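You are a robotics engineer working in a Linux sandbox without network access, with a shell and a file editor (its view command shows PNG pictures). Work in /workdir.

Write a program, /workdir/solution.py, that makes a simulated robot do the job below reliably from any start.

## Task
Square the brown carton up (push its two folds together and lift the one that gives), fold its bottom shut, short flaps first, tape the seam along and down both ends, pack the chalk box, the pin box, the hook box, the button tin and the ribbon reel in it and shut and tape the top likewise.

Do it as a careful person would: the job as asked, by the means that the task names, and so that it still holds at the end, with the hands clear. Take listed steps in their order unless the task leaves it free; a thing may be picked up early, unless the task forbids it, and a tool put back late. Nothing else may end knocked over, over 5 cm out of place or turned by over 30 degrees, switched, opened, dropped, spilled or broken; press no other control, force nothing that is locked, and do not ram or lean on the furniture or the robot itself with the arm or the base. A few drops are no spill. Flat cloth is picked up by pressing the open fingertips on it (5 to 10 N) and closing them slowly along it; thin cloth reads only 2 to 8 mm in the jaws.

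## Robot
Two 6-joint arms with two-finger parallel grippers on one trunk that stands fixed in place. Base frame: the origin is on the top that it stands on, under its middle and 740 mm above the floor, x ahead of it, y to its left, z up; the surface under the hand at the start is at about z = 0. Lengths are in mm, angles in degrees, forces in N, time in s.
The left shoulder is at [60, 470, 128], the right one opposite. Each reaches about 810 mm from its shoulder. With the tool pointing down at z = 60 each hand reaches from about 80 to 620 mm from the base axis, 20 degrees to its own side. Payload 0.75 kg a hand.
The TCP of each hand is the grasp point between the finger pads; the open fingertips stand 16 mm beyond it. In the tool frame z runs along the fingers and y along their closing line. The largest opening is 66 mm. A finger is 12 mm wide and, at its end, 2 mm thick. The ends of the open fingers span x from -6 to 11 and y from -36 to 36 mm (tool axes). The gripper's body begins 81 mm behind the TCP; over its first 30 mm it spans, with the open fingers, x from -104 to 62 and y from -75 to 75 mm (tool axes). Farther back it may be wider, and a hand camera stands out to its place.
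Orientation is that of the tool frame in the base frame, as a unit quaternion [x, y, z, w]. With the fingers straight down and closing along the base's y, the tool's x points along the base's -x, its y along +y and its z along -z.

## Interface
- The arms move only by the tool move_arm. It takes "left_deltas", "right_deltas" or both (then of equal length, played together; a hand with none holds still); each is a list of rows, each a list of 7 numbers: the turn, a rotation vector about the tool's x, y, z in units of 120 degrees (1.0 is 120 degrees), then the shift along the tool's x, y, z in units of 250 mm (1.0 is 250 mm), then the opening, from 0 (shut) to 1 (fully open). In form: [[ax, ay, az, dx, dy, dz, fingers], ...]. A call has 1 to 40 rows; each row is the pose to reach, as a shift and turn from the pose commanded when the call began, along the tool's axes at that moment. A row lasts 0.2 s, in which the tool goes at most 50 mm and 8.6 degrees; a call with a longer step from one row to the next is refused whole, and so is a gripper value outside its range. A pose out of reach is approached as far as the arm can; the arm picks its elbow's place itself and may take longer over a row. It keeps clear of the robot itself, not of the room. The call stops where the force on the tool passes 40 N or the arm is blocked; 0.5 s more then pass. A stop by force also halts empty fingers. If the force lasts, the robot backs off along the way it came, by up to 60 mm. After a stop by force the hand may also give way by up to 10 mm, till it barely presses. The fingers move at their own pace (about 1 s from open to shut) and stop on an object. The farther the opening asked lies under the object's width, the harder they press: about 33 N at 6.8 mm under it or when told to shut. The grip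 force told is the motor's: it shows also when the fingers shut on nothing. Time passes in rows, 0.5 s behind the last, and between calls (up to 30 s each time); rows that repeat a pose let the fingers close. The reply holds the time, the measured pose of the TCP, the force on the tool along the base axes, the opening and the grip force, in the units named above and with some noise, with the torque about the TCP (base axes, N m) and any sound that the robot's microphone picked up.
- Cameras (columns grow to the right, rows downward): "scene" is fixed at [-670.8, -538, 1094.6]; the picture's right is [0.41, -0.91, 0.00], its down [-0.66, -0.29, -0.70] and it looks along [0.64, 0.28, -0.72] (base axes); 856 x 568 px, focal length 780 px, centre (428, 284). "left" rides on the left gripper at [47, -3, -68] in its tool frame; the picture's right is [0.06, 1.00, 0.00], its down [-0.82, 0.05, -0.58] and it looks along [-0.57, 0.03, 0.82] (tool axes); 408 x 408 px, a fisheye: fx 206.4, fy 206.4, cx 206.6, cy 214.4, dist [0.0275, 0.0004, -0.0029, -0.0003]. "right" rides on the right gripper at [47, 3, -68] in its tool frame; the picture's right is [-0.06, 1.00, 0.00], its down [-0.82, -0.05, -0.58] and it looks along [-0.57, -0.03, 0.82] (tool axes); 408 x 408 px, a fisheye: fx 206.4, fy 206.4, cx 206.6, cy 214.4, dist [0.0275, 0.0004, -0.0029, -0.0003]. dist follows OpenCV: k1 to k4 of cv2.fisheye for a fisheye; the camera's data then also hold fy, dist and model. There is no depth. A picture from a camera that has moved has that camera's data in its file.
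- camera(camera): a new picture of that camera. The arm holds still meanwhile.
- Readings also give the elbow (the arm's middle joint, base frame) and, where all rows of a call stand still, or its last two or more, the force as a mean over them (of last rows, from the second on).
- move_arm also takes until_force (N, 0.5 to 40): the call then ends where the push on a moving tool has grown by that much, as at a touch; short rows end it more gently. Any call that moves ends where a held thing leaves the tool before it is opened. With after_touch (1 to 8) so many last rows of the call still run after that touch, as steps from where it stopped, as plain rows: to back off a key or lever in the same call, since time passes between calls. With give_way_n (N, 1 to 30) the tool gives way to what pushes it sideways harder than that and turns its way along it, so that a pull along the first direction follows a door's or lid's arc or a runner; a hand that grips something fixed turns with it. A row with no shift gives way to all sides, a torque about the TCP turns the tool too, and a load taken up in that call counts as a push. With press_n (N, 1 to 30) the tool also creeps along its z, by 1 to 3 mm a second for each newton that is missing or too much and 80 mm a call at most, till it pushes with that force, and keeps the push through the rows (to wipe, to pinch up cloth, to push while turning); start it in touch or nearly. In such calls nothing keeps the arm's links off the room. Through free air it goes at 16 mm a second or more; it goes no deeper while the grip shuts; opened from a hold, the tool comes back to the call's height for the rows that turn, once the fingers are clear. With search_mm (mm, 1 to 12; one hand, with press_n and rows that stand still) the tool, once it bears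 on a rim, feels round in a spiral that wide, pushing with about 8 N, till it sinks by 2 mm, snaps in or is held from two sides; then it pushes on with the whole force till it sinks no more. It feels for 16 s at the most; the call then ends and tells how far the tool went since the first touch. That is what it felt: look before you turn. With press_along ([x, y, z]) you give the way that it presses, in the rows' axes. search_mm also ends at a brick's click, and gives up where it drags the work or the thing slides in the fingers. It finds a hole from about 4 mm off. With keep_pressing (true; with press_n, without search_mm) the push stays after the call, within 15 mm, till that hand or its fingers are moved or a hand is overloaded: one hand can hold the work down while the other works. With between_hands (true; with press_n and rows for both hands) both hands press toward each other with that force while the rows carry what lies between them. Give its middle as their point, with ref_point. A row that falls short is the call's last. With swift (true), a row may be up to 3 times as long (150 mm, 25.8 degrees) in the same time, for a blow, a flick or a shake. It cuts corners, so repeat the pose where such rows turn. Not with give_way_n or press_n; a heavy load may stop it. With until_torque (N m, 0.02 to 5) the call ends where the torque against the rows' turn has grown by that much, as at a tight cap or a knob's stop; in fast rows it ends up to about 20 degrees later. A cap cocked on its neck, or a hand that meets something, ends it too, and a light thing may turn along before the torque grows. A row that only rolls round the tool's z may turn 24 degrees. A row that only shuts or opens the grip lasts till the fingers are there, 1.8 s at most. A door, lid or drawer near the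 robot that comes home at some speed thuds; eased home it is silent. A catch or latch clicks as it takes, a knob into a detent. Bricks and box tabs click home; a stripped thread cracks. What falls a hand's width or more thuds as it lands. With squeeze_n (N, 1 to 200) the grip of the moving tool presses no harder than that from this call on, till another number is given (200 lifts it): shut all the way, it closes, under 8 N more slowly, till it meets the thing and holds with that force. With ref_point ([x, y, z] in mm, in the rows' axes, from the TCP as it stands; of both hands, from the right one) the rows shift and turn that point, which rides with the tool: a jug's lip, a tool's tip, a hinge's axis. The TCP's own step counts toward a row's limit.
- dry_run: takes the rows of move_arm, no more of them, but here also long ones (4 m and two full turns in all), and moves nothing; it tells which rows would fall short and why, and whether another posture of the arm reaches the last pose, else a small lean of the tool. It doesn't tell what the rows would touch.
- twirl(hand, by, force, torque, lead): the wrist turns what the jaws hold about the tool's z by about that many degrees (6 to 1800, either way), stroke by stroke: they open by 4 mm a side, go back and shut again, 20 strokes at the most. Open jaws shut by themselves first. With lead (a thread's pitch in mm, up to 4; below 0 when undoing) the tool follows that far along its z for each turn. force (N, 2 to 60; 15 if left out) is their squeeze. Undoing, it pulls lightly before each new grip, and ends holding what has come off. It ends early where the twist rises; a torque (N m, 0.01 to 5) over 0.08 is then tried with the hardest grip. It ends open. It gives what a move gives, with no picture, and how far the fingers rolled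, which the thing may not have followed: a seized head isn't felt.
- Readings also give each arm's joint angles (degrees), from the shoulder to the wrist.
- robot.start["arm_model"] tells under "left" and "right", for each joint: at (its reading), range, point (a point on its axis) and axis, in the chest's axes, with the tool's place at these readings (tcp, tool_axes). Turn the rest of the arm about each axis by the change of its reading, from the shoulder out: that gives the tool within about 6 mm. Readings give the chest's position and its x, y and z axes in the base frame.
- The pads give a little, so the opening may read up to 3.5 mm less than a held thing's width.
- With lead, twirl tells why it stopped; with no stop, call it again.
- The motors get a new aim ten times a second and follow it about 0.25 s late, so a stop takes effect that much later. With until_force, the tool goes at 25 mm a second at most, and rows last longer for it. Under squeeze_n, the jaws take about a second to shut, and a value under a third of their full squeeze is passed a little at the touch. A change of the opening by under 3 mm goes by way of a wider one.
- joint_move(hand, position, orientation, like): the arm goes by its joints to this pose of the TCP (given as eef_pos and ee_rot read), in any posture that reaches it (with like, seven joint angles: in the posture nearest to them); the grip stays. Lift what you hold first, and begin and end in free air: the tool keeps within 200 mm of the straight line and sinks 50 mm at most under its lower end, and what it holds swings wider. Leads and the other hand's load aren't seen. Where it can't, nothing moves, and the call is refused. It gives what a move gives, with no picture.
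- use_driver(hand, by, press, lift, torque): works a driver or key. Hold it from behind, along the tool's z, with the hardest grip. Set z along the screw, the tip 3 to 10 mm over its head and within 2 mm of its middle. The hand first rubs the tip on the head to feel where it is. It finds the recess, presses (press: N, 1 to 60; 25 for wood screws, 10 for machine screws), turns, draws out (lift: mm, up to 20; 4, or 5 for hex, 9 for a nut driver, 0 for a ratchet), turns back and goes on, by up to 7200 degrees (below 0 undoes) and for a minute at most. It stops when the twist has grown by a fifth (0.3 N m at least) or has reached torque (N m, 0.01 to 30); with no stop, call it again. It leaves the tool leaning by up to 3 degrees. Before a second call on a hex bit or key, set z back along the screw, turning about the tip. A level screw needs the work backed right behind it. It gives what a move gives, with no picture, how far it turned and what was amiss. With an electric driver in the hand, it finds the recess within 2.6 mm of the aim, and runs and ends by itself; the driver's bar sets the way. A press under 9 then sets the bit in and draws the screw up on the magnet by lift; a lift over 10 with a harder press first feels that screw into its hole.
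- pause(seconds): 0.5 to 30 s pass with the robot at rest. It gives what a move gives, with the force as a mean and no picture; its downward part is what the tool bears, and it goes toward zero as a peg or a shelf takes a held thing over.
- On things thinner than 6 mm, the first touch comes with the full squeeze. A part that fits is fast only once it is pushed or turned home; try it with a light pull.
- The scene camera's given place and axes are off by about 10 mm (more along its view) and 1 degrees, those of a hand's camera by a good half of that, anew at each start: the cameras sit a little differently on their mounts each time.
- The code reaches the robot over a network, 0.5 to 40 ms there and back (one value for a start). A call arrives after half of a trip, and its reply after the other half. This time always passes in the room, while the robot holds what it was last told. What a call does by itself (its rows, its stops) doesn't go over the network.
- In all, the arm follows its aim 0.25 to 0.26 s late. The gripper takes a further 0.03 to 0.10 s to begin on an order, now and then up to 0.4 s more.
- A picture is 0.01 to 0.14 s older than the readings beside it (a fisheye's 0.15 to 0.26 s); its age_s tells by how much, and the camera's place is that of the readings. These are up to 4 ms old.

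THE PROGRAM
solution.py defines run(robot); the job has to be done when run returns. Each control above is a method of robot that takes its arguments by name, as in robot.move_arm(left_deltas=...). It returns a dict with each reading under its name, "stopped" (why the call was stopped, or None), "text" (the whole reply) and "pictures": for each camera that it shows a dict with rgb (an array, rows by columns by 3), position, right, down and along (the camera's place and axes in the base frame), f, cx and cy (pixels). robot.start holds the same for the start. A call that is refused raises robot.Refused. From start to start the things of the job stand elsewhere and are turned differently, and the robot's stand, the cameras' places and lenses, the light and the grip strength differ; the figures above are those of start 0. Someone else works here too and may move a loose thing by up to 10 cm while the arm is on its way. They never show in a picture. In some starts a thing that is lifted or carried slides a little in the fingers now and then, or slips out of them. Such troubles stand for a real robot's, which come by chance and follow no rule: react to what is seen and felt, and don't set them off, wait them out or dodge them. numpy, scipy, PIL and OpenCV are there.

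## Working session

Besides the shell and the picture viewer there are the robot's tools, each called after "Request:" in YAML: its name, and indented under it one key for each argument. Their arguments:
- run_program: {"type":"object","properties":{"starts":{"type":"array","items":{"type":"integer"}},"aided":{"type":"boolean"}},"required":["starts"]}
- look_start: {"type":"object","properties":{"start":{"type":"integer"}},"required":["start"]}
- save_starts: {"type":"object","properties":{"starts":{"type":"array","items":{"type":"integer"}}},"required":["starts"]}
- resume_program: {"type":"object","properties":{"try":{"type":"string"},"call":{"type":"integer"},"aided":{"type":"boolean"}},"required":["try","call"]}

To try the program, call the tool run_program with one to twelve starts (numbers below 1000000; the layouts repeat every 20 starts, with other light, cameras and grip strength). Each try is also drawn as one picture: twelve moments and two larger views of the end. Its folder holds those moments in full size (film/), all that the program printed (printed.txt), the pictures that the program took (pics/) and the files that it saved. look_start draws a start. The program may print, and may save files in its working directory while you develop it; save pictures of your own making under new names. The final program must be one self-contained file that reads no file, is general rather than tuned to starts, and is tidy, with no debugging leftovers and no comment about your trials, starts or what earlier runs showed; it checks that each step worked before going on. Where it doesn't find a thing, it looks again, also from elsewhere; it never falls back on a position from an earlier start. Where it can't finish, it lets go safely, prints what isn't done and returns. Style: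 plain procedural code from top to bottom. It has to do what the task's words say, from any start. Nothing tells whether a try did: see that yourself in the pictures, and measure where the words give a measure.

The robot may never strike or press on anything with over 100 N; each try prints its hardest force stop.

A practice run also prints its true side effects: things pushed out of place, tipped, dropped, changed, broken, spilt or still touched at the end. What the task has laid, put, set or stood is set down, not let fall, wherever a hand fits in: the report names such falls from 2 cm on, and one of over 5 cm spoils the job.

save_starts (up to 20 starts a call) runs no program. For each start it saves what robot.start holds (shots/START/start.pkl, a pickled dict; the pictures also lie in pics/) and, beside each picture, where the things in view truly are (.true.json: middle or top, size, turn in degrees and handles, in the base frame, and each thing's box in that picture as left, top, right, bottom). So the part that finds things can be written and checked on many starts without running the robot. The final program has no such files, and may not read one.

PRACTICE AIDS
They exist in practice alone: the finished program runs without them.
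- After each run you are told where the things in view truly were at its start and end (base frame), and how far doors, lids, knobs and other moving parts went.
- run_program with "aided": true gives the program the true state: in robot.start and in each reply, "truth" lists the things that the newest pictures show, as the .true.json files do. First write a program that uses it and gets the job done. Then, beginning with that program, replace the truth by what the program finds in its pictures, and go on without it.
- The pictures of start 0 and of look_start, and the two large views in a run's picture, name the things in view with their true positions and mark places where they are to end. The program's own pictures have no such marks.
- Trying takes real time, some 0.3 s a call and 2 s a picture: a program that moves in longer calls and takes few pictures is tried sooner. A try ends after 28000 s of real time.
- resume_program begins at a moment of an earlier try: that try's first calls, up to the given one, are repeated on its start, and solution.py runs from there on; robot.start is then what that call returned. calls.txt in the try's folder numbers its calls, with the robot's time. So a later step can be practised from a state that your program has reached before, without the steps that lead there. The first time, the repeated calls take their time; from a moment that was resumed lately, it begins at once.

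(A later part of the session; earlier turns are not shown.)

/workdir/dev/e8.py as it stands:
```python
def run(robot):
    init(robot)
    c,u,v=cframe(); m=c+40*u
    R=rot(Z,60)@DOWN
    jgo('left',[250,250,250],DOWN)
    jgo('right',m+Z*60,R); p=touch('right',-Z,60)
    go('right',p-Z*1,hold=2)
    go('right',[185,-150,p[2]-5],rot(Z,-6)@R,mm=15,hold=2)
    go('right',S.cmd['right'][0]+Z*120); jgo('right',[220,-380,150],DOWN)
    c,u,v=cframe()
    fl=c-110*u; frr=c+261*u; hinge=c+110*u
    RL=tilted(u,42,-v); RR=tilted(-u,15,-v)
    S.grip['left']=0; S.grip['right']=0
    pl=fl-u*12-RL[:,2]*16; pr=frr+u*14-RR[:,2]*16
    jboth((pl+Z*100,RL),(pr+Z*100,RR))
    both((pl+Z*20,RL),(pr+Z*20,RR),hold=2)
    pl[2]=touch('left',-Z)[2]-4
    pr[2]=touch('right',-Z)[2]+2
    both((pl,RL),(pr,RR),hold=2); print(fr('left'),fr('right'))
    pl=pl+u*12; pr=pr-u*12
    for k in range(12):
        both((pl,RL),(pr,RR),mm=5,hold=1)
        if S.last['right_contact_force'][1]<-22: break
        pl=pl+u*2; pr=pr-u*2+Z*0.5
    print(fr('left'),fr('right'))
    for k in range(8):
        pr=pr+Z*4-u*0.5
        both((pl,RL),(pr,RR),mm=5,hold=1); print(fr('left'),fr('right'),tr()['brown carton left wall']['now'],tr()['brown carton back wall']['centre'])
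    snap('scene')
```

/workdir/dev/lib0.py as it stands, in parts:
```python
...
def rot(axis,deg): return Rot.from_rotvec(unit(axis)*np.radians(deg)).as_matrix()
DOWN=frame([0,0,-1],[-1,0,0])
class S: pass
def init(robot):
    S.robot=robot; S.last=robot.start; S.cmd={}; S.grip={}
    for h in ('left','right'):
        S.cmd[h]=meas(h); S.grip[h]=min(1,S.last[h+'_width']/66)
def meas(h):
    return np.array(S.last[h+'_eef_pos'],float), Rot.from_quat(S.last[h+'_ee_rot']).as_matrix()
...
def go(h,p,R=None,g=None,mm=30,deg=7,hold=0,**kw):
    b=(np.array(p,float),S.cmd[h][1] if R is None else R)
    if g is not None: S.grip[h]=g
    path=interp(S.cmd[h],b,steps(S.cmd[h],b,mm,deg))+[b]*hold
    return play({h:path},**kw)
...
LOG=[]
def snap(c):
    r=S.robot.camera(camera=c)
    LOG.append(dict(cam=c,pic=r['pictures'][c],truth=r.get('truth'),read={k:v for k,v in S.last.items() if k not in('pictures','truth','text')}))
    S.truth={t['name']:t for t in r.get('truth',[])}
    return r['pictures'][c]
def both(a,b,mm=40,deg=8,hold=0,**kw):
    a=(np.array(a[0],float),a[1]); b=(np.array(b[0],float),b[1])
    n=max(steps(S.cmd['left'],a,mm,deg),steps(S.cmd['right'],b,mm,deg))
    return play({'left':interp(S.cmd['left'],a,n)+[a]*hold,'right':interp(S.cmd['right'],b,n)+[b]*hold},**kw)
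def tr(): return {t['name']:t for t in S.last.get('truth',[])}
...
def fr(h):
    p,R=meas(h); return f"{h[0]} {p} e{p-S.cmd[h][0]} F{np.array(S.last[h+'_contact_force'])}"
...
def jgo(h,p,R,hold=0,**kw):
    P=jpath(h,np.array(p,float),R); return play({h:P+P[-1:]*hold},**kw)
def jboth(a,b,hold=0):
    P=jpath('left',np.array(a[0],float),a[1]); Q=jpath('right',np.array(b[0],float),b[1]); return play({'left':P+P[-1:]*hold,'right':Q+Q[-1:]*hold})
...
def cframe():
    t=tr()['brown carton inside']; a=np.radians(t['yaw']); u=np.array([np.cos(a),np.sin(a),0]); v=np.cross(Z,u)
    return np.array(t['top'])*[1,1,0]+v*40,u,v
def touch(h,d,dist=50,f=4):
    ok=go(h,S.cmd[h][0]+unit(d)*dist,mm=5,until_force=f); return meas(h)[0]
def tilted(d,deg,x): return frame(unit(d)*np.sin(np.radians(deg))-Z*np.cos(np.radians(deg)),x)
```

Request:
run_program:
  starts: [9]
  aided: true

```text
start 9: the program ran to its end; ended at 41 s after 33 calls; force stops 0; side effects: pk buttons is still touched; picture: runs/020_start9/film.png
truly, at the start (base frame, mm): brown carton middle [139.0, -283.0, 2.0], turned -84.0 degrees; chalk box middle [246.0, 290.0, 26.0], turned -115.0 degrees; brown carton inside top [99.0, -287.0, 79.0], turned -84.0 degrees; pin box middle [89.0, 158.0, 23.0], turned -108.0 degrees; hook box middle [126.0, 251.0, 25.0], turned -112.0 degrees; button tin middle [178.0, 117.0, 26.0], turned -111.0 degrees; ribbon reel middle [214.0, 202.0, 26.0], turned -121.0 degrees; carton leaflet middle [420.0, -295.0, 133.0], turned -90.0 degrees; green t-shirt middle [583.0, 54.0, 29.0]; brown carton left top flap middle [215.0, -241.0, 8.0], turned to 0.0 degrees (shut 90.0, open 0.0); brown carton front top flap middle [222.0, -275.0, 2.0], turned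 to 0.0 degrees (shut 90.0, open 0.0); trimmings board middle [168.0, 222.0, 6.0], turned -111.0 degrees; brown carton back top flap middle [237.0, -424.0, 11.0], turned to 0.0 degrees (shut 90.0, open 0.0); purple shorts middle [415.0, 334.0, 22.0]; brown carton left wall middle [135.0, -249.0, 8.0], turned to 2.0 degrees (shut 90.0, open 0.0); brown carton back wall middle [154.0, -433.0, 11.0], turned to 178.0 degrees (shut 90.0, open 0.0)
truly, at the end (base frame, mm): brown carton middle [184.0, -119.0, 2.0], turned -91.0 degrees; chalk box middle [246.0, 290.0, 26.0], turned -115.0 degrees; brown carton inside top [145.0, -118.0, 79.0], turned -91.0 degrees; pin box middle [89.0, 158.0, 23.0], turned -108.0 degrees; hook box middle [126.0, 251.0, 25.0], turned -112.0 degrees; button tin middle [177.0, 87.0, 26.0], turned -111.0 degrees; ribbon reel middle [214.0, 201.0, 26.0], turned -122.0 degrees; brown carton left wall middle [185.0, -83.0, 8.0], turned to 2.0 degrees (shut 90.0, open 0.0); brown carton left top flap middle [265.0, -85.0, 8.0], turned to 0.0 degrees (shut 90.0, open 0.0); brown carton left bottom flap middle [105.0, -82.0, 8.0], turned to 0.0 degrees (shut 90.0, open 0.0); brown carton back wall middle [182.0, -268.0, 11.0], turned to 178.0 degrees (shut 90.0, open 0.0); brown carton front top flap middle [268.0, -120.0, 2.0], turned to 0.1 degrees (shut 90.0, open 0.0); brown carton front bottom flap middle [100.0, -117.0, 2.0], turned to 0.2 degrees (shut 90.0, open 0.0); brown carton back bottom flap middle [98.0, -267.0, 11.0], turned to 0.0 degrees (shut 90.0, open 0.0); brown carton back top flap middle [265.0, -270.0, 11.0], turned to 0.0 degrees (shut 90.0, open 0.0); trimmings board middle [168.0, 222.0, 6.0], turned -112.0 degrees
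truly, parts that move: brown carton left top flap turns from 90 (shut) to 0 (open) degrees: 0 at the start, 0 to 0 on the way, 0 at the end; brown carton front top flap turns from 90 (shut) to 0 (open) degrees: 0 at the start, 0 to 0.1 on the way, 0.1 at the end; brown carton back top flap turns from 90 (shut) to 0 (open) degrees: 0 at the start, 0 to 0 on the way, 0 at the end; brown carton left wall turns from 90 (shut) to 0 (open) degrees: 2 at the start, 2 to 2 on the way, 2 at the end; brown carton back wall turns from 90 (shut) to 0 (open) degrees: 178 at the start, 178 to 178 on the way, 178 at the end; brown carton left bottom flap turns from 90 (shut) to 0 (open) degrees: 0 at the start, 0 to 0 on the way, 0 at the end; brown carton front bottom flap turns from 90 (shut) to 0 (open) degrees: 0 at the start, 0 to 0.2 on the way, 0.2 at the end; brown carton back bottom flap turns from 90 (shut) to 0 (open) degrees: 0 at the start, 0 to 0 on the way, 0 at the end
  note: right hand out of reach, approached as far as the arm can: row 2 (row 2: the arm would meet the robot's body; short by 31.0 mm and 0.0 degrees)
  note: right hand out of reach, approached as far as the arm can: row 2 (row 2: the arm would meet the robot's body; short by 7.0 mm and 0.0 degrees)
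l [189.2  11.7  38.4] e[ 1.9 -2.3  4.9] F[ 1.3 -1.2  7.9] r [ 180.6 -397.5   65.3] e[ 0.5  0.3 -2.1] F[1.3 0.7 1.4]
l [189.2 -16.8  38.4] e[2.5 3.2 4.9] F[-0.4  4.7  5.8] r [ 176.4 -365.    68.7] e[-4.3 -1.2 -4.2] F[-2.  -1.6 -0.5]
l [189.3 -19.   38.5] e[2.6 3.  5. ] F[-0.9  4.7  6.2] r [ 178.1 -362.    73.3] e[-2.7 -0.7 -4.1] F[-0.7 -0.8 -1.3] 2.0 [182.0, -268.0, 11.0]
l [189.3 -19.2  38.5] e[2.6 2.8 5. ] F[0.2 3.5 5.1] r [ 178.6 -361.4   75.9] e[-2.2 -0.6 -5.5] F[ 0.3  0.7 -2.1] 2.0 [182.0, -268.0, 11.0]
l [189.2 -19.4  38.5] e[2.5 2.6 5. ] F[-0.8  4.1  5. ] r [ 178.9 -361.1   79.8] e[-1.9 -0.8 -5.6] F[-0.6  0.2 -2.1] 2.0 [182.0, -268.0, 11.0]
l [189.1 -19.6  38.6] e[2.4 2.4 5.1] F[-0.6  2.9  5. ] r [ 179.  -360.5   84. ] e[-1.8 -0.7 -5.4] F[ 0.5  0.4 -1.2] 2.0 [182.0, -268.0, 11.0]
l [189.1 -19.7  38.6] e[2.4 2.3 5.1] F[-0.5  2.9  3.7] r [ 177.6 -360.1   88. ] e[-3.2 -0.8 -5.4] F[ 0.2 -1.3 -2.4] 2.0 [182.0, -268.0, 11.0]
l [189.  -19.9  38.6] e[2.3 2.1 5.1] F[-0.2  3.2  4.7] r [ 177.4 -360.2   91.4] e[-3.4 -1.4 -6. ] F[-0.4 -0.4 -2.7] 2.0 [182.0, -268.0, 11.0]
l [189.  -20.   38.6] e[2.3 2.  5.1] F[-0.1  3.   3.7] r [ 178.3 -359.7   96.1] e[-2.5 -1.4 -5.3] F[ 0.7  0.7 -2.4] 2.0 [182.0, -268.0, 11.0]
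l [188.9 -20.1  38.7] e[2.2 1.9 5.2] F[-0.5  2.5  4.2] r [ 177.6 -358.9   99.2] e[-3.2 -1.1 -6.2] F[-0.7  0.1 -2.1] 2.0 [182.0, -268.0, 11.0]
```

```bash
cd /workdir && cat dev/lay.py | head -30; python3 - <<'E'
import sys; sys.path.insert(0,'dev')
import numpy as np
exec(open('dev/lay.py').read().split('if __name__')[0].split('\nW')[0]) if False else None
E
```

```text
import json,pickle,os,numpy as np,cv2
def truth(s):
    T={}
    for c in ['scene','right','left']:
        for t in json.load(open(f'/workdir/shots/{s}/pics/000_{c}.true.json'))['things']: T[t['name']]=t
    f=f'/workdir/runs/005_start{s}/log.pkl'
    if os.path.exists(f):
        for e in pickle.load(open(f,'rb')):
            for t in e['truth']: T[t['name']]=t
    return T
def R2(d): a=np.radians(d); return np.array([[np.cos(a),-np.sin(a)],[np.sin(a),np.cos(a)]])
def rect(c,sz,yaw): return np.array(c[:2])+(np.array([[1,1],[1,-1],[-1,-1],[-1,1]])*np.array(sz[:2])/2)@R2(yaw).T
if __name__=='__main__':
    W=np.full((4*330,5*400,3),255,np.uint8)
    for s in range(20):
        T=truth(s); ox,oy=(s%5)*400,(s//5)*330
        P=lambda p:(np.atleast_2d(p)[:,::-1]*-0.33+[ox+130,oy+240]).astype(np.int32)
        poly=lambda p,c:cv2.polylines(W,[P(p)],True,c,1,cv2.LINE_AA)
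        for g in range(-700,400,100): poly(np.array([[-100,g],[600,g]]),(225,225,225))
        for g in range(-100,700,100): poly(np.array([[g,-700],[g,300]]),(225,225,225))
        for n,t in T.items():
            if 'size' in t and 'centre' in t and n!='brown carton': poly(rect(t['centre'],t['size'],t['yaw']),(0,0,200) if 'gun' in n else (0,0,0))
        if 'trimmings board' not in T:
            b=T['button tin']; c=np.array(b['centre'][:2])+R2(b['yaw'])@[-92,-48]; poly(rect(c,[300,200],b['yaw']),(0,0,0))
        t=T['brown carton inside']; c=np.array(t['top'][:2])+R2(t['yaw'])@[75,40]
        poly(rect(c,[370,240],t['yaw']),(0,100,200))
        for p,r in (([0,0],45),([60,-470],70)): cv2.circle(W,tuple(P(np.array(p))[0]),int(r*.33),(200,0,0))
        cv2.putText(W,str(s),(ox+10,oy+30),0,0.8,(0,0,0))
    cv2.imwrite('dev/a.png',W)
    T=truth(4); print(T['trimmings board'],T['brown carton'],T['red tape gun'])
```

```bash
cd /workdir && python3 dev/lay.py
```

```text
{'name': 'trimmings board', 'centre': [229.0, 104.0, 6.0], 'size': [270.0, 200.0, 12.0], 'yaw': 80.0, 'tilt': 0, 'foot_top_z': [0.0, 12.0]} {'name': 'brown carton', 'centre': [188.0, -310.0, 2.0], 'size': [220.0, 91.0, 4.0], 'yaw': -82.0, 'tilt': 0, 'foot_top_z': [0.0, 4.0]} {'name': 'red tape gun', 'centre': [153.0, -637.0, 29.0], 'size': [307.0, 125.0, 58.0], 'yaw': -17.0, 'tilt': 0, 'foot_top_z': [0.0, 58.0], 'handles': [[59.0, -625.0, 29.0]]}
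{'name': 'brown carton inside', 'top': [103.0, -241.0, 79.0], 'size': [208.0, 138.0], 'yaw': -78.0}
{'name': 'brown carton back top flap', 'centre': [255.0, -363.0, 11.0], 'handles': [[284.0, -356.0, 11.0]], 'axis': [-0.21, 0.98, 0.0], 'pivot': [218.0, -370.0, 11.0], 'now': 0.0}
{'name': 'brown carton back wall', 'centre': [173.0, -380.0, 11.0], 'axis': [-0.98, -0.21, 0.0], 'pivot': [196.0, -488.0, 9.0], 'now': 178.0}
{'name': 'brown carton front top flap', 'centre': [224.0, -216.0, 2.0], 'handles': [[253.0, -210.0, 2.0]], 'axis': [0.21, -0.98, 0.0], 'pivot': [187.0, -224.0, 2.0], 'now': 0.0}
{'name': 'brown carton left top flap', 'centre': [213.0, -182.0, 8.0], 'handles': [[242.0, -176.0, 8.0]], 'axis': [-0.21, 0.98, -0.03], 'pivot': [176.0, -190.0, 8.0], 'now': 0.0}
{'name': 'brown carton left wall', 'centre': [135.0, -199.0, 8.0], 'axis': [-0.98, -0.21, 0.0], 'pivot': [150.0, -272.0, 9.0], 'now': 2.0}
{'name': 'brown carton back bottom flap', 'centre': [91.0, -397.0, 11.0], 'handles': [[69.0, -438.0, 11.0]], 'axis': [0.21, -0.98, 0.0], 'pivot': [128.0, -389.0, 11.0], 'now': 0.0}
{'name': 'brown carton front bottom flap', 'centre': [60.0, -251.0, 2.0], 'handles': [[24.0, -222.0, 2.0]], 'axis': [-0.21, 0.98, 0.0], 'pivot': [97.0, -243.0, 2.0], 'now': 0.0}
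{'name': 'brown carton left bottom flap', 'centre': [57.0, -215.0, 8.0], 'handles': [[32.0, -245.0, 9.0]], 'axis': [0.21, -0.98, 0.03], 'pivot': [94.0, -207.0, 8.0], 'now': 0.0}
{'name': 'brown carton', 'centre': [142.0, -233.0, 2.0], 'size': [220.0, 91.0, 4.0], 'yaw': -78.0, 'tilt': 0, 'foot_top_z': [0.0, 4.0]}
{'name': 'brown carton right wall', 'centre': [180.0, -414.0, 4.0], 'axis': [-0.98, -0.21, 0.0], 'pivot': [165.0, -341.0, 4.0], 'now': 2.0}
{'name': 'brown carton right top flap', 'centre': [259.0, -398.0, 4.0], 'handles': [[288.0, -392.0, 4.0]], 'axis': [0.21, -0.98, 0.03], 'pivot': [221.0, -406.0, 4.0], 'now': -0.0}
```

View /workdir/dev/a.png

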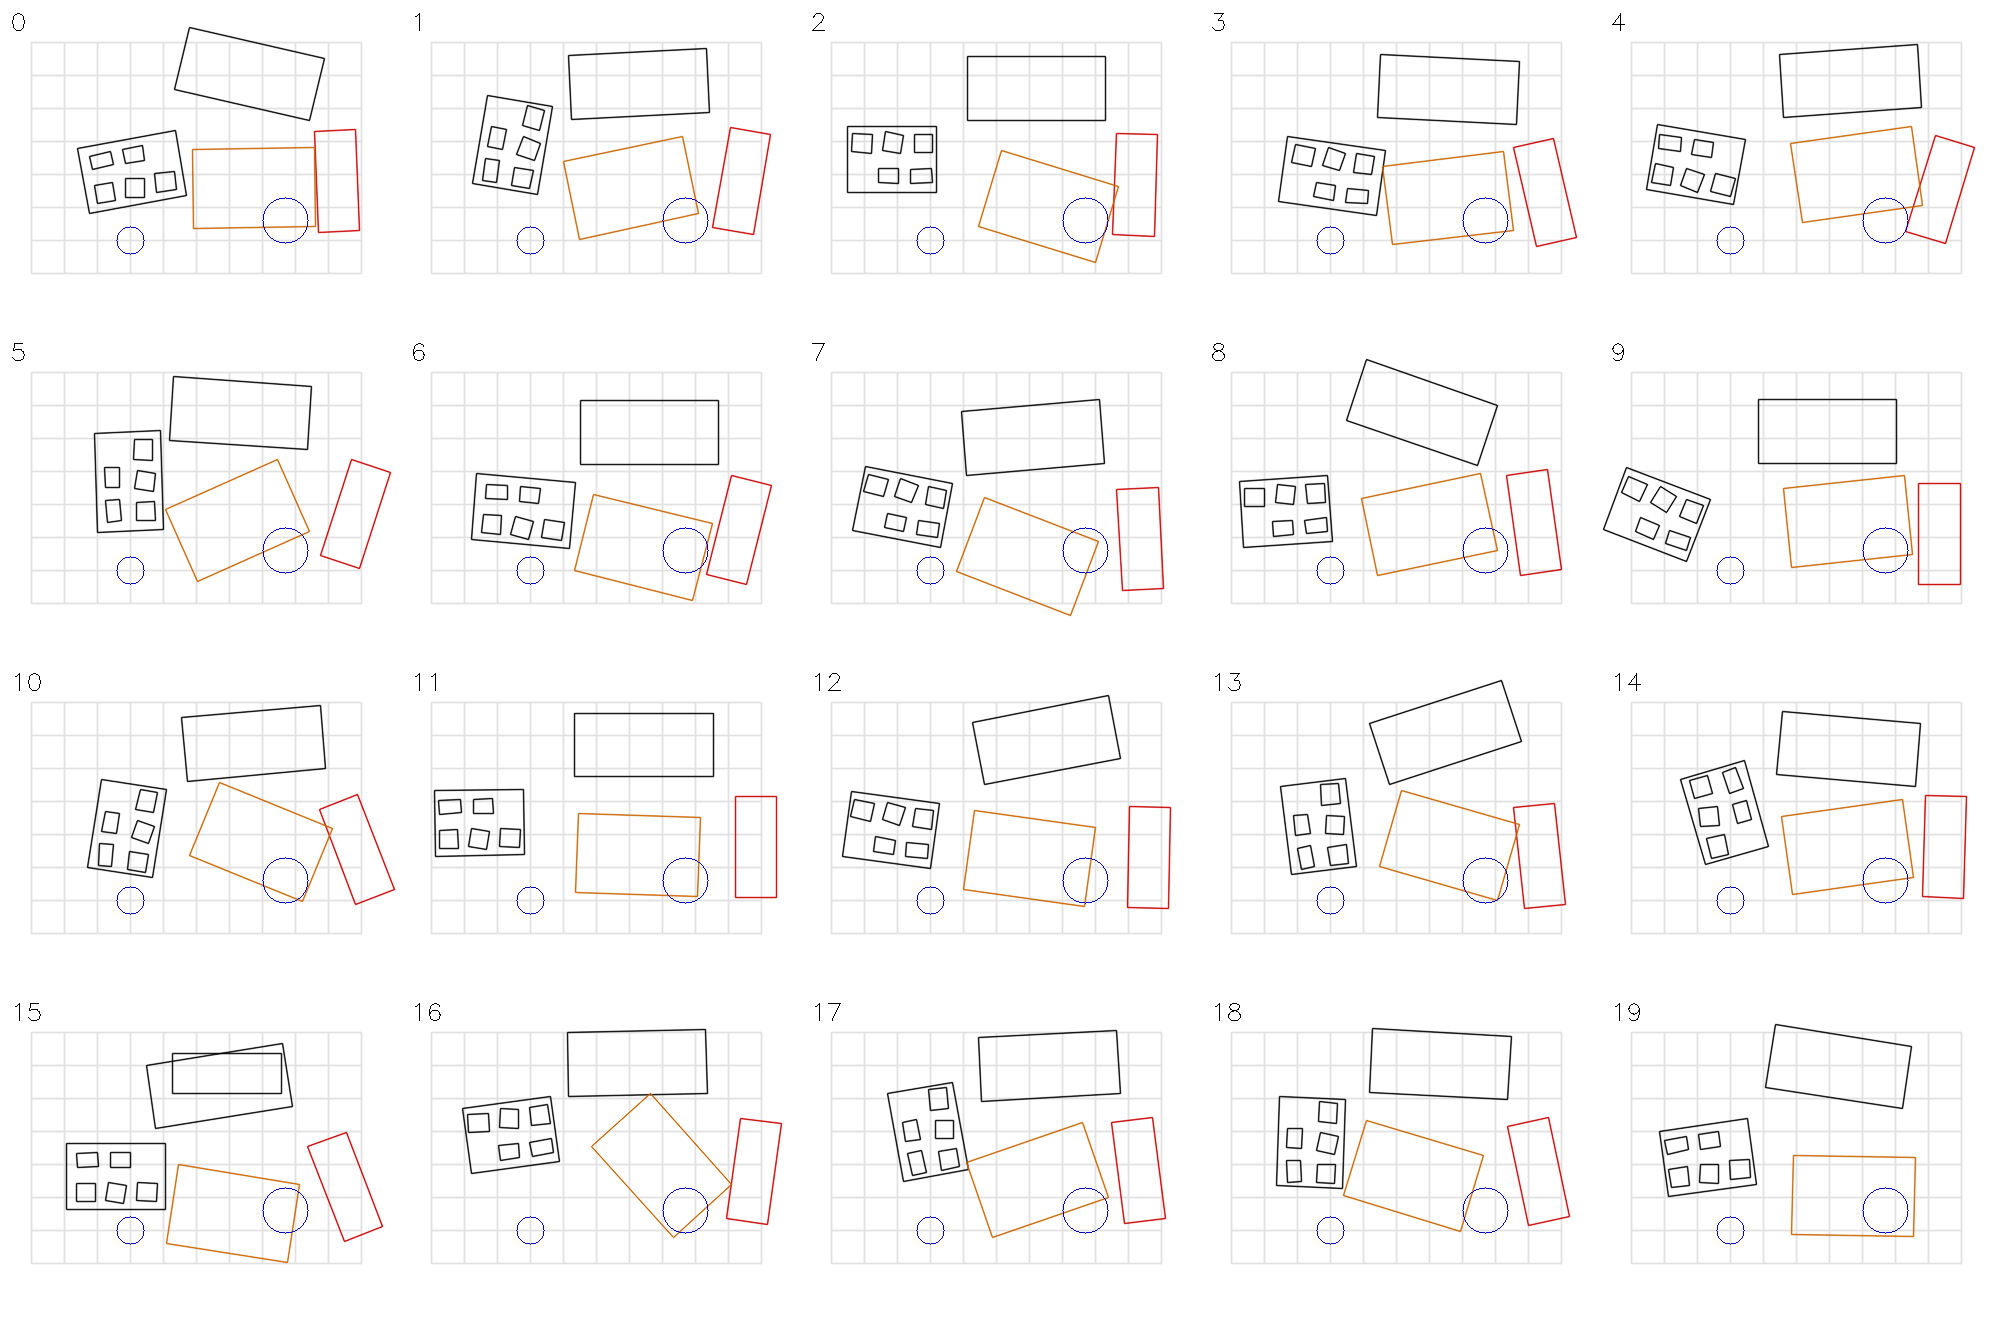

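```bash
cd /workdir && sed -i 's/\[185,-150,p\[2\]-5\],rot(Z,-6)@R/[243,-200,p[2]-5],rot(Z,2)@R/; s/jgo(.right.,\[220,-380,150\],DOWN)/jgo("right",[250,-380,150],DOWN)/' dev/e8.py && cat dev/lib0.py dev/e8.py > solution.py
```

```text
(no output)
```

Request:
run_program:
  starts: [11]
  aided: true

```text
start 11: the program ran to its end; ended at 42 s after 31 calls; force stops 0; side effects: carton is still touched; carton back bottom is still touched; carton back is still touched; picture: runs/021_start11/film.png
truly, at the start (base frame, mm): brown carton middle [138.0, -253.0, 2.0], turned -92.0 degrees; chalk box middle [188.0, 60.0, 26.0], turned 87.0 degrees; brown carton inside top [99.0, -251.0, 79.0], turned -92.0 degrees; pin box middle [282.0, 242.0, 23.0], turned 95.0 degrees; hook box middle [284.0, 142.0, 25.0], turned 91.0 degrees; button tin middle [184.0, 246.0, 26.0], turned 91.0 degrees; ribbon reel middle [184.0, 154.0, 26.0], turned 81.0 degrees; carton leaflet middle [470.0, -345.0, 133.0], turned -90.0 degrees; trimmings board middle [234.0, 153.0, 6.0], turned 91.0 degrees; brown carton front top flap middle [222.0, -256.0, 2.0], turned to 0.0 degrees (shut 90.0, open 0.0); brown carton left top flap middle [220.0, -221.0, 8.0], turned to 0.0 degrees (shut 90.0, open 0.0); brown carton back top flap middle [216.0, -406.0, 11.0], turned to 0.0 degrees (shut 90.0, open 0.0); brown carton left wall middle [140.0, -217.0, 8.0], turned to 2.0 degrees (shut 90.0, open 0.0); brown carton back wall middle [132.0, -402.0, 11.0], turned to 178.0 degrees (shut 90.0, open 0.0); green t-shirt middle [633.0, 4.0, 29.0]; purple shorts middle [465.0, 284.0, 22.0]
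truly, at the end (base frame, mm): brown carton middle [248.0, -163.0, 5.0], turned -96.0 degrees; chalk box middle [188.0, 60.0, 26.0], turned 87.0 degrees; brown carton inside top [206.0, -158.0, 81.0], turned -96.0 degrees; pin box middle [282.0, 242.0, 23.0], turned 95.0 degrees; hook box middle [284.0, 142.0, 25.0], turned 91.0 degrees; button tin middle [184.0, 246.0, 26.0], turned 91.0 degrees; ribbon reel middle [184.0, 154.0, 26.0], turned 81.0 degrees; brown carton right wall middle [229.0, -347.0, 22.0], turned to 9.5 degrees (shut 90.0, open 0.0); brown carton left wall middle [251.0, -127.0, 21.0], turned to 9.5 degrees (shut 90.0, open 0.0); brown carton left top flap middle [330.0, -134.0, 23.0], turned to 0.0 degrees (shut 90.0, open 0.0); brown carton right bottom flap middle [150.0, -339.0, 18.0], turned to -2.4 degrees (shut 90.0, open 0.0); brown carton back wall middle [232.0, -310.0, 37.0], turned to 170.5 degrees (shut 90.0, open 0.0); brown carton left bottom flap middle [171.0, -119.0, 19.0], turned to -1.0 degrees (shut 90.0, open 0.0); brown carton front top flap middle [331.0, -171.0, 8.0], turned to 0.1 degrees (shut 90.0, open 0.0); brown carton back bottom flap middle [149.0, -302.0, 33.0], turned to 3.3 degrees (shut 90.0, open 0.0); brown carton back top flap middle [316.0, -318.0, 40.0], turned to 0.0 degrees (shut 90.0, open 0.0)
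truly, parts that move: brown carton front top flap turns from 90 (shut) to 0 (open) degrees: 0 at the start, 0 to 0.1 on the way, 0.1 at the end; brown carton left top flap turns from 90 (shut) to 0 (open) degrees: 0 at the start, 0 to 0 on the way, 0 at the end; brown carton back top flap turns from 90 (shut) to 0 (open) degrees: 0 at the start, 0 to 0 on the way, 0 at the end; brown carton left wall turns from 90 (shut) to 0 (open) degrees: 2 at the start, 2 to 10.9 on the way, 9.5 at the end; brown carton back wall turns from 90 (shut) to 0 (open) degrees: 178 at the start, 169.1 to 178 on the way, 170.5 at the end; brown carton left bottom flap turns from 90 (shut) to 0 (open) degrees: 0 at the start, -1 to 0 on the way, -1 at the end; brown carton front bottom flap turns from 90 (shut) to 0 (open) degrees: 0 at the start, 0 to 1.8 on the way, 1.8 at the end; brown carton back bottom flap turns from 90 (shut) to 0 (open) degrees: 0 at the start, 0 to 3.3 on the way, 3.3 at the end
  note: right hand out of reach, approached as far as the arm can: row 5 (row 5: the arm would meet the robot's body; short by 4.0 mm and 0.0 degrees)
l [242.6 -32.6   8.9] e[ 0.7 -2.   4. ] F[ 0.6 -0.8 -0.7] r [ 218.5 -440.8   18.9] e[-1.8  1.1 -0.4] F[ 0.6  1.5 -1.2]
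l [271.6 -43.    8.5] e[31.3 17.5  3.6] F[-0.8 25.1 11.6] r [ 218.4 -426.    19.8] e[ -3.5 -14.1  -4. ] F[ -1.7 -23.5  -0.8]
l [271.9 -43.1   8.5] e[31.6 17.4  3.6] F[ 0.8 24.7 10.4] r [ 218.  -425.9   22.6] e[ -3.9 -14.5  -5.2] F[ -1.8 -21.3  -1.5] 3.4 [232.0, -312.0, 15.0]
l [272.6 -43.1   8.6] e[32.3 17.4  3.7] F[ 0.4 25.  10.7] r [ 218.1 -425.7   26.7] e[ -3.9 -14.8  -5.1] F[ -2.2 -22.5  -2.2] 5.0 [232.0, -312.0, 19.0]
l [272.8 -43.1   8.6] e[32.5 17.4  3.7] F[ 0.  24.8 10.9] r [ 217.9 -425.2   30.6] e[ -4.1 -14.8  -5.2] F[ -2.4 -22.6  -0.9] 6.5 [232.0, -311.0, 23.0]
l [273.  -43.2   8.5] e[32.7 17.3  3.6] F[ 0.6 24.3 11.4] r [ 218.2 -424.7   34.8] e[ -3.8 -14.8  -5. ] F[ -1.5 -22.7   0.4] 8.1 [233.0, -311.0, 27.0]
l [273.1 -43.2   8.5] e[32.8 17.3  3.6] F[-0.2 23.8 10.2] r [ 218.2 -424.2   38.2] e[ -3.8 -14.8  -5.6] F[ -2.9 -22.6   0.9] 9.4 [233.0, -310.0, 30.0]
l [273.2 -43.3   8.6] e[32.9 17.2  3.7] F[ 0.1 22.8  9.9] r [ 218.5 -423.6   42.1] e[ -3.6 -14.7  -5.7] F[ -1.  -21.1  -2.9] 10.9 [233.0, -310.0, 34.0]
l [273.3 -43.3   8.6] e[33.  17.2  3.7] F[-0.5 25.5 10.7] r [ 218.3 -423.5   44.3] e[ -3.8 -15.1  -7.5] F[  1.9 -20.2  -9.4] 10.8 [233.0, -310.0, 36.0]
l [273.5 -43.4   8.6] e[33.2 17.1  3.7] F[ 0.  23.6 11. ] r [ 217.9 -423.4   47.9] e[ -4.2 -15.5  -7.9] F[  3.5 -20.1 -12.9] 9.5 [232.0, -310.0, 37.0]
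```

```bash
cd /workdir
cat >> dev/lib0.py <<'E'
ML=[]
_play2=play
def play(paths,**kw):
    ok=_play2(paths,**kw)
    ML.append(dict(cmd=dict(S.cmd),ok=ok,moved=list(paths),read={k:v for k,v in S.last.items() if k not in('pictures','text')}))
    return ok
def done():
    pickle.dump(LOG,open('log.pkl','wb')); pickle.dump(ML,open('ml.pkl','wb'))
def save(c,n,k=2):
    im=snap(c)['rgb']; cv2.imwrite(n+'.png',cv2.resize(im[:,:,::-1],None,fx=k,fy=k,interpolation=cv2.INTER_CUBIC))
def ang(n='left wall'): return tr().get('brown carton '+n,{}).get('now')
E
cat > dev/e8.py <<'E'
def run(robot):
    init(robot)
    c,u,v=cframe(); m=c+40*u
    R=rot(Z,60)@DOWN
    jgo('left',[250,250,250],DOWN)
    jgo('right',m+Z*60,R); p=touch('right',-Z,60)
    go('right',p-Z*1,hold=2)
    go('right',[250,-170,p[2]-5],rot(Z,8)@R,mm=15,hold=2)
    go('right',S.cmd['right'][0]+Z*120); jgo("right",[250,-380,150],DOWN)
    c,u,v=cframe(); print(c,u)
    fl=c-110*u; frr=c+261*u; hinge=c+110*u
    RL=tilted(u,33,-v); RR=tilted(-u,15,-v)
    S.grip['left']=0; S.grip['right']=0
    pl=fl-u*12-RL[:,2]*16; pr=frr+u*14-RR[:,2]*16
    jboth((pl+Z*100,RL),(pr+Z*100,RR))
    both((pl+Z*20,RL),(pr+Z*20,RR),hold=2)
    pl[2]=touch('left',-Z)[2]-4
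    pr[2]=touch('right',-Z)[2]+2
    both((pl,RL),(pr,RR),hold=2); print(fr('left'),fr('right'))
    pl=pl+u*12; pr=pr-u*12; pl0=pl.copy(); pr0=pr.copy()
    for k in range(12):
        both((pl,RL),(pr,RR),mm=5,hold=1)
        if S.last['right_contact_force'][1]<-14: break
        pl=pl+u*2-v*2.5; pr=pr-u*2+Z*0.5
    print(fr('left'),fr('right'))
    dl=pl-pl0; dr=pr-pr0; pr0=meas('right')[0]; dr=pr-pr0
    for th in (5,8,12,20,30,45,60,75,90,100):
        w=np.clip(1.3-th/30,0.2,1); a=np.radians(th)
        both((pl0+dl*w,RL),(pr0+dr*w+150*(u*(np.cos(a)-1)+Z*(np.sin(a)-0.035)),RR),mm=8,hold=1); print(th,fr('left'),fr('right'),ang(),tr()['brown carton inside']['top'])
    save('scene','s',1)
    go('right',S.cmd['right'][0]+u*70,mm=8); print(ang())
    for k in range(3): S.last=robot.pause(seconds=3); print(ang())
    save('scene','s2',1)
    done()
E
cat dev/lib0.py dev/e8.py > solution.py
```

```text
(no output)
```

Request:
run_program:
  starts: [11]
  aided: true

```text
start 11: the program ran to its end; ended at 58 s after 35 calls; force stops 0; side effects: carton is still touched; picture: runs/022_start11/film.png
truly, at the start (base frame, mm): brown carton middle [138.0, -253.0, 2.0], turned -92.0 degrees; chalk box middle [188.0, 60.0, 26.0], turned 87.0 degrees; brown carton inside top [99.0, -251.0, 79.0], turned -92.0 degrees; pin box middle [282.0, 242.0, 23.0], turned 95.0 degrees; hook box middle [284.0, 142.0, 25.0], turned 91.0 degrees; button tin middle [184.0, 246.0, 26.0], turned 91.0 degrees; ribbon reel middle [184.0, 154.0, 26.0], turned 81.0 degrees; carton leaflet middle [470.0, -345.0, 133.0], turned -90.0 degrees; trimmings board middle [234.0, 153.0, 6.0], turned 91.0 degrees; brown carton front top flap middle [222.0, -256.0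, 2.0], turned to 0.0 degrees (shut 90.0, open 0.0); brown carton left top flap middle [220.0, -221.0, 8.0], turned to 0.0 degrees (shut 90.0, open 0.0); brown carton back top flap middle [216.0, -406.0, 11.0], turned to 0.0 degrees (shut 90.0, open 0.0); brown carton left wall middle [140.0, -217.0, 8.0], turned to 2.0 degrees (shut 90.0, open 0.0); brown carton back wall middle [132.0, -402.0, 11.0], turned to 178.0 degrees (shut 90.0, open 0.0); green t-shirt middle [633.0, 4.0, 29.0]; purple shorts middle [465.0, 284.0, 22.0]
truly, at the end (base frame, mm): brown carton middle [237.0, -141.0, 3.0], turned -89.0 degrees; chalk box middle [188.0, 60.0, 26.0], turned 87.0 degrees; brown carton inside top [197.0, -142.0, 80.0], turned -89.0 degrees; pin box middle [282.0, 242.0, 23.0], turned 95.0 degrees; hook box middle [284.0, 142.0, 25.0], turned 91.0 degrees; button tin middle [184.0, 246.0, 26.0], turned 91.0 degrees; ribbon reel middle [184.0, 154.0, 26.0], turned 81.0 degrees; brown carton left wall middle [236.0, -106.0, 10.0], turned to 2.0 degrees (shut 90.0, open 0.0); brown carton left top flap middle [316.0, -105.0, 10.0], turned to 0.0 degrees (shut 90.0, open 0.0); brown carton left bottom flap middle [156.0, -107.0, 10.0], turned to -0.8 degrees (shut 90.0, open 0.0); brown carton front top flap middle [321.0, -139.0, 3.0], turned to 0.1 degrees (shut 90.0, open 0.0); brown carton front bottom flap middle [153.0, -143.0, 4.0], turned to 1.0 degrees (shut 90.0, open 0.0); brown carton back wall middle [240.0, -291.0, 11.0], turned to 178.0 degrees (shut 90.0, open 0.0); brown carton back top flap middle [323.0, -289.0, 10.0], turned to 0.1 degrees (shut 90.0, open 0.0); brown carton back bottom flap middle [156.0, -292.0, 10.0], turned to 0.6 degrees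 (shut 90.0, open 0.0); trimmings board middle [234.0, 153.0, 6.0], turned 91.0 degrees
truly, parts that move: brown carton front top flap turns from 90 (shut) to 0 (open) degrees: 0 at the start, 0 to 0.1 on the way, 0.1 at the end; brown carton left top flap turns from 90 (shut) to 0 (open) degrees: 0 at the start, 0 to 0 on the way, 0 at the end; brown carton back top flap turns from 90 (shut) to 0 (open) degrees: 0 at the start, 0 to 0.1 on the way, 0.1 at the end; brown carton left wall turns from 90 (shut) to 0 (open) degrees: 2 at the start, 2 to 9.1 on the way, 2 at the end; brown carton back wall turns from 90 (shut) to 0 (open) degrees: 178 at the start, 170.9 to 178 on the way, 178 at the end; brown carton left bottom flap turns from 90 (shut) to 0 (open) degrees: 0 at the start, -3.3 to 0 on the way, -0.8 at the end; brown carton front bottom flap turns from 90 (shut) to 0 (open) degrees: 0 at the start, 0 to 4.2 on the way, 1 at the end; brown carton back bottom flap turns from 90 (shut) to 0 (open) degrees: 0 at the start, 0 to 5.3 on the way, 0.6 at the end
[ 240. -137.    0.] [ 0. -1.  0.]
l [241.8  -8.7  10.8] e[ 1.8 -2.4  3.9] F[ 1.2 -1.2  0.3] r [ 239.1 -416.4   17.7] e[-0.9 -0.3 -1.5] F[ 0.   1.2 -1.4]
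l [240.5 -19.5  10.4] e[15.5 10.8  3.5] F[-1.6 17.9  9.6] r [ 239.2 -403.7   18. ] e[ -0.8 -11.6  -4.2] F[  0.3 -14.3  -1.5]
5 l [240.6 -19.6  10.4] e[15.6 10.7  3.5] F[-1.6 17.   9.6] r [ 239.3 -403.9   24.9] e[ -0.7 -12.3  -5.1] F[  0.1 -15.3  -2.5] 2.0 [199.0, -138.0, 81.0]
8 l [240.6 -19.8  10.4] e[15.6 10.5  3.5] F[-2.1 17.3  9.7] r [ 239.4 -403.6   33. ] e[ -0.6 -12.9  -4.8] F[  0.7 -15.8  -1.3] 2.0 [199.0, -136.0, 83.0]
12 l [240.6 -19.9  10.5] e[14.1  9.2  3.6] F[-1.4 17.6 10.3] r [ 240.1 -402.7   42.1] e[  0.2 -12.7  -5.6] F[  1.2 -15.2  -3.7] 2.0 [199.0, -134.0, 86.0]
20 l [241.  -19.6  10.5] e[10.5  6.3  3.6] F[-0.5 15.3  8.7] r [ 236.9 -399.2   58.9] e[ -2.8 -11.9  -7.8] F[  0.6 -11.4  -7.5] 9.1 [193.0, -134.0, 85.0]
30 l [239.6 -20.5  10.5] e[4.1 1.4 3.6] F[-0.3  3.8  2.7] r [ 236.3 -381.6   84.9] e[-3.1 -1.5 -4.1] F[ 0.5  0.9 -2.3] 2.0 [198.0, -141.0, 80.0]
45 l [237.3 -21.6  10.7] e[ 0.3 -0.9  3.8] F[-0.2  0.3  1.3] r [ 236.9 -359.2  114.3] e[-2.5 -1.7 -5.4] F[-0.3 -0.3 -1.9] 2.0 [197.0, -142.0, 80.0]
60 l [237.3 -21.5  10.7] e[ 0.3 -0.8  3.8] F[-0.3  1.7  4.3] r [ 237.8 -327.9  140.1] e[-1.6 -1.5 -3.4] F[-1.4 -1.  -1.8] 2.0 [197.0, -142.0, 80.0]
75 l [237.3 -21.5  10.7] e[ 0.3 -0.8  3.8] F[-0.9  1.5  3.8] r [ 238.2 -292.6  155.1] e[-1.2 -2.4 -3.4] F[-0.8 -0.9 -1.4] 2.0 [197.0, -142.0, 80.0]
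90 l [237.3 -21.5  10.7] e[ 0.3 -0.8  3.8] F[-0.5  0.9  3.3] r [ 237.  -255.1  159.8] e[-2.4 -3.7 -3.8] F[-1.2 -0.7 -1. ] 2.0 [197.0, -142.0, 80.0]
100 l [237.3 -21.5  10.7] e[ 0.3 -0.8  3.8] F[-2.   0.9  3.5] r [ 237.7 -228.7  157.4] e[-1.7 -3.4 -3.9] F[-1.1 -1.3 -0.4] 2.0 [197.0, -142.0, 80.0]
2.0
2.0
2.0
2.0
```

```bash
cd /workdir && ls runs/022_start11/film; python3 - <<'E'
import cv2,numpy as np,glob
f=sorted(glob.glob('runs/022_start11/film/*.png'))
im=[cv2.imread(x) for x in f]
print(im[0].shape)
a=cv2.imread('runs/022_start11/s.png')
cv2.imwrite('dev/a.png',np.hstack([im[7],a]) if im[7].shape==a.shape else a)
E
```

```text
00_0s.png
01_7s.png
02_13s.png
03_19s.png
04_24s.png
05_29s.png
06_42s.png
07_45s.png
08_51s.png
09_58s.png
10_58s.png
11_58s.png
(400, 640, 3)
```

View /workdir/dev/a.png

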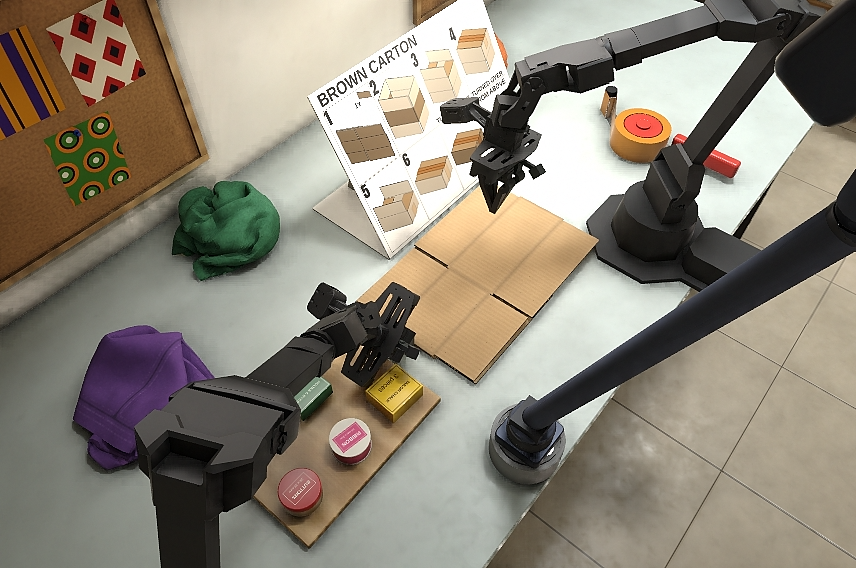

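```bash
cd /workdir && sed -i 's/\[250,-170,p\[2\]-5\]/[262,-150,p[2]-5]/; s/tilted(u,33,-v)/tilted(u,42,-v)/; s/\[1\]<-14/[1]<-20/; s/pl=fl-u\*12/pl=fl-u*9/' dev/e8.py && cat dev/lib0.py dev/e8.py > solution.py
```

```text
(no output)
```

Request:
run_program:
  starts: [11]
  aided: true

```text
start 11: the program ran to its end; ended at 60 s after 37 calls; force stops 0; side effects: carton right is still touched; picture: runs/023_start11/film.png
truly, at the start (base frame, mm): brown carton middle [138.0, -253.0, 2.0], turned -92.0 degrees; chalk box middle [188.0, 60.0, 26.0], turned 87.0 degrees; brown carton inside top [99.0, -251.0, 79.0], turned -92.0 degrees; pin box middle [282.0, 242.0, 23.0], turned 95.0 degrees; hook box middle [284.0, 142.0, 25.0], turned 91.0 degrees; button tin middle [184.0, 246.0, 26.0], turned 91.0 degrees; ribbon reel middle [184.0, 154.0, 26.0], turned 81.0 degrees; carton leaflet middle [470.0, -345.0, 133.0], turned -90.0 degrees; trimmings board middle [234.0, 153.0, 6.0], turned 91.0 degrees; brown carton front top flap middle [222.0, -256.0, 2.0], turned to 0.0 degrees (shut 90.0, open 0.0); brown carton left top flap middle [220.0, -221.0, 8.0], turned to 0.0 degrees (shut 90.0, open 0.0); brown carton back top flap middle [216.0, -406.0, 11.0], turned to 0.0 degrees (shut 90.0, open 0.0); brown carton left wall middle [140.0, -217.0, 8.0], turned to 2.0 degrees (shut 90.0, open 0.0); brown carton back wall middle [132.0, -402.0, 11.0], turned to 178.0 degrees (shut 90.0, open 0.0); green t-shirt middle [633.0, 4.0, 29.0]; purple shorts middle [465.0, 284.0, 22.0]
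truly, at the end (base frame, mm): brown carton middle [253.0, -161.0, 2.0], turned -87.0 degrees; chalk box middle [188.0, 60.0, 26.0], turned 87.0 degrees; brown carton inside top [214.0, -163.0, 78.0], turned -87.0 degrees; pin box middle [282.0, 242.0, 23.0], turned 95.0 degrees; hook box middle [291.0, 142.0, 25.0], turned 95.0 degrees; button tin middle [184.0, 246.0, 26.0], turned 91.0 degrees; ribbon reel middle [184.0, 154.0, 26.0], turned 81.0 degrees; brown carton left wall middle [248.0, -46.0, 79.0], turned to 92.8 degrees (shut 90.0, open 0.0); brown carton right wall middle [258.0, -269.0, 79.0], turned to 92.8 degrees (shut 90.0, open 0.0); brown carton left top flap middle [327.0, -42.0, 79.0], turned to 0.0 degrees (shut 90.0, open 0.0); brown carton left bottom flap middle [168.0, -50.0, 79.0], turned to 0.0 degrees (shut 90.0, open 0.0); brown carton back wall middle [253.0, -154.0, 155.0], turned to 87.2 degrees (shut 90.0, open 0.0); brown carton right bottom flap middle [179.0, -273.0, 78.0], turned to 0.0 degrees (shut 90.0, open 0.0); brown carton right top flap middle [338.0, -266.0, 78.0], turned to -0.0 degrees (shut 90.0, open 0.0); brown carton back bottom flap middle [169.0, -158.0, 155.0], turned to 0.0 degrees (shut 90.0, open 0.0); brown carton back top flap middle [337.0, -150.0, 156.0], turned to -0.5 degrees (shut 90.0, open 0.0)
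truly, parts that move: brown carton front top flap turns from 90 (shut) to 0 (open) degrees: 0 at the start, 0 to 1.1 on the way, 1.1 at the end; brown carton left top flap turns from 90 (shut) to 0 (open) degrees: 0 at the start, 0 to 0 on the way, 0 at the end; brown carton back top flap turns from 90 (shut) to 0 (open) degrees: 0 at the start, -0.5 to 0 on the way, -0.5 at the end; brown carton left wall turns from 90 (shut) to 0 (open) degrees: 2 at the start, 2 to 119.2 on the way, 92.8 at the end; brown carton back wall turns from 90 (shut) to 0 (open) degrees: 178 at the start, 60.8 to 178 on the way, 87.2 at the end; brown carton left bottom flap turns from 90 (shut) to 0 (open) degrees: 0 at the start, 0 to 0 on the way, 0 at the end; brown carton front bottom flap turns from 90 (shut) to 0 (open) degrees: 0 at the start, 0 to 0.1 on the way, 0.1 at the end; brown carton back bottom flap turns from 90 (shut) to 0 (open) degrees: 0 at the start, 0 to 0 on the way, 0 at the end
[ 250.  -116.3    0. ] [ 0. -1.  0.]
l [247.6  10.1  16.5] e[-0.1 -3.3  4.9] F[ 0.3 -1.   2.2] r [ 255.  -394.5   17.7] e[ 0.1  0.9 -1.4] F[ 1.9 -0.1 -0.3]
l [249.4   1.1  13.2] e[21.2 16.1  1.6] F[-4.9 28.9 14.7] r [ 254.3 -386.    18.1] e[ -0.1 -18.6  -5. ] F[ -1.1 -22.8  -1.1]
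5 l [249.5   0.9  13.2] e[21.3 15.9  1.6] F[-2.9 27.4 13.4] r [ 255.9 -385.9   24.9] e[  1.5 -19.1  -6. ] F[  0.9 -20.3  -2. ] 4.7 [212.0, -121.0, 78.0]
8 l [249.4   0.8  13.4] e[21.2 15.8  1.8] F[-3.7 26.4 12.6] r [ 256.4 -385.2   32.6] e[  2.  -19.3  -6.1] F[  2.1 -20.6  -2.7] 7.7 [212.0, -122.0, 78.0]
12 l [249.5   0.3  13.4] e[19.3 13.6  1.8] F[-2.4 24.6 13.7] r [ 256.3 -384.3   42.3] e[  2.  -18.3  -6.2] F[  0.9 -19.7  -0.1] 11.6 [212.0, -122.0, 78.0]
20 l [249.3   0.5  11.1] e[13.8  9.5 -0.5] F[-0.1 13.6  4.4] r [ 255.1 -378.2   62.5] e[  0.9 -13.   -4.8] F[  0.5 -11.8   0.3] 19.5 [212.0, -122.0, 79.0]
30 l [248.    0.9  11. ] e[ 6.   4.4 -0.6] F[-0.3  7.1 -0.7] r [ 253.9 -369.    84.4] e[-0.1 -8.7 -4.9] F[ 1.1 -7.4  0.7] 28.6 [210.0, -122.0, 79.0]
45 l [249.    1.9  10.8] e[ 5.   3.8 -0.8] F[-0.8  7.3  0.9] r [ 254.8 -346.9  116. ] e[ 1.3 -8.5 -3.9] F[-0.4 -7.5  2.8] 43.5 [212.0, -121.0, 79.0]
60 l [249.1   2.3  10.4] e[ 5.1  4.2 -1.2] F[-0.3  5.6  0. ] r [ 255.6 -313.8  143.6] e[ 2.6 -6.5 -0.2] F[-0.8 -6.6  3. ] 60.5 [212.0, -122.0, 79.0]
75 l [248.6   2.   10.2] e[ 4.6  3.9 -1.4] F[-0.1  3.4 -0.3] r [ 253.5 -275.7  157. ] e[ 1.1 -4.6 -1.7] F[-0.4 -3.3  1.3] 77.4 [212.0, -123.0, 79.0]
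90 l [247.5   1.4  10.3] e[ 3.5  3.3 -1.3] F[0.4 5.6 0.1] r [ 251.7 -239.   159.9] e[ 0.  -6.7 -3.9] F[-1.5 -5.4 -1.1] 92.6 [211.0, -124.0, 80.0]
100 l [252.4   3.5  10.2] e[ 8.4  5.4 -1.4] F[-0.2  6.7 -0.5] r [ 253.4 -217.8  156. ] e[  2.2 -11.5  -5.6] F[-1.1 -8.6 -0.1] 119.2 [216.0, -171.0, 86.0]
93.2
93.0
92.8
92.8
```

```bash
cd /workdir && tail -9 runs/023_start11/calls.txt; cat > dev/e10.py <<'E'
def run(robot):
    init(robot); S.grip['left']=0; S.grip['right']=0
    print(ang(),fr('right'))
    u=np.array([0,-1.,0]); pr,RR=S.cmd['right']
    for k in range(1,6):
        a=np.radians(90-k*10)
        go('right',pr+150*(u*np.cos(a)+Z*(np.sin(a)-1)),mm=10,hold=1); print(90-k*10,ang(),fr('right'))
    go('right',S.cmd['right'][0]+u*40+Z*100,mm=15); print(ang())
    for k in range(3): S.last=robot.pause(seconds=5); print(ang())
    done()
E
cat dev/lib0.py dev/e10.py > solution.py
```

```text
29 43.6 s move_arm
30 45.4 s move_arm
31 46.9 s move_arm
32 47.0 s camera
33 49.4 s move_arm
34 52.9 s pause
35 56.4 s pause
36 60.0 s pause
37 60.0 s camera
```

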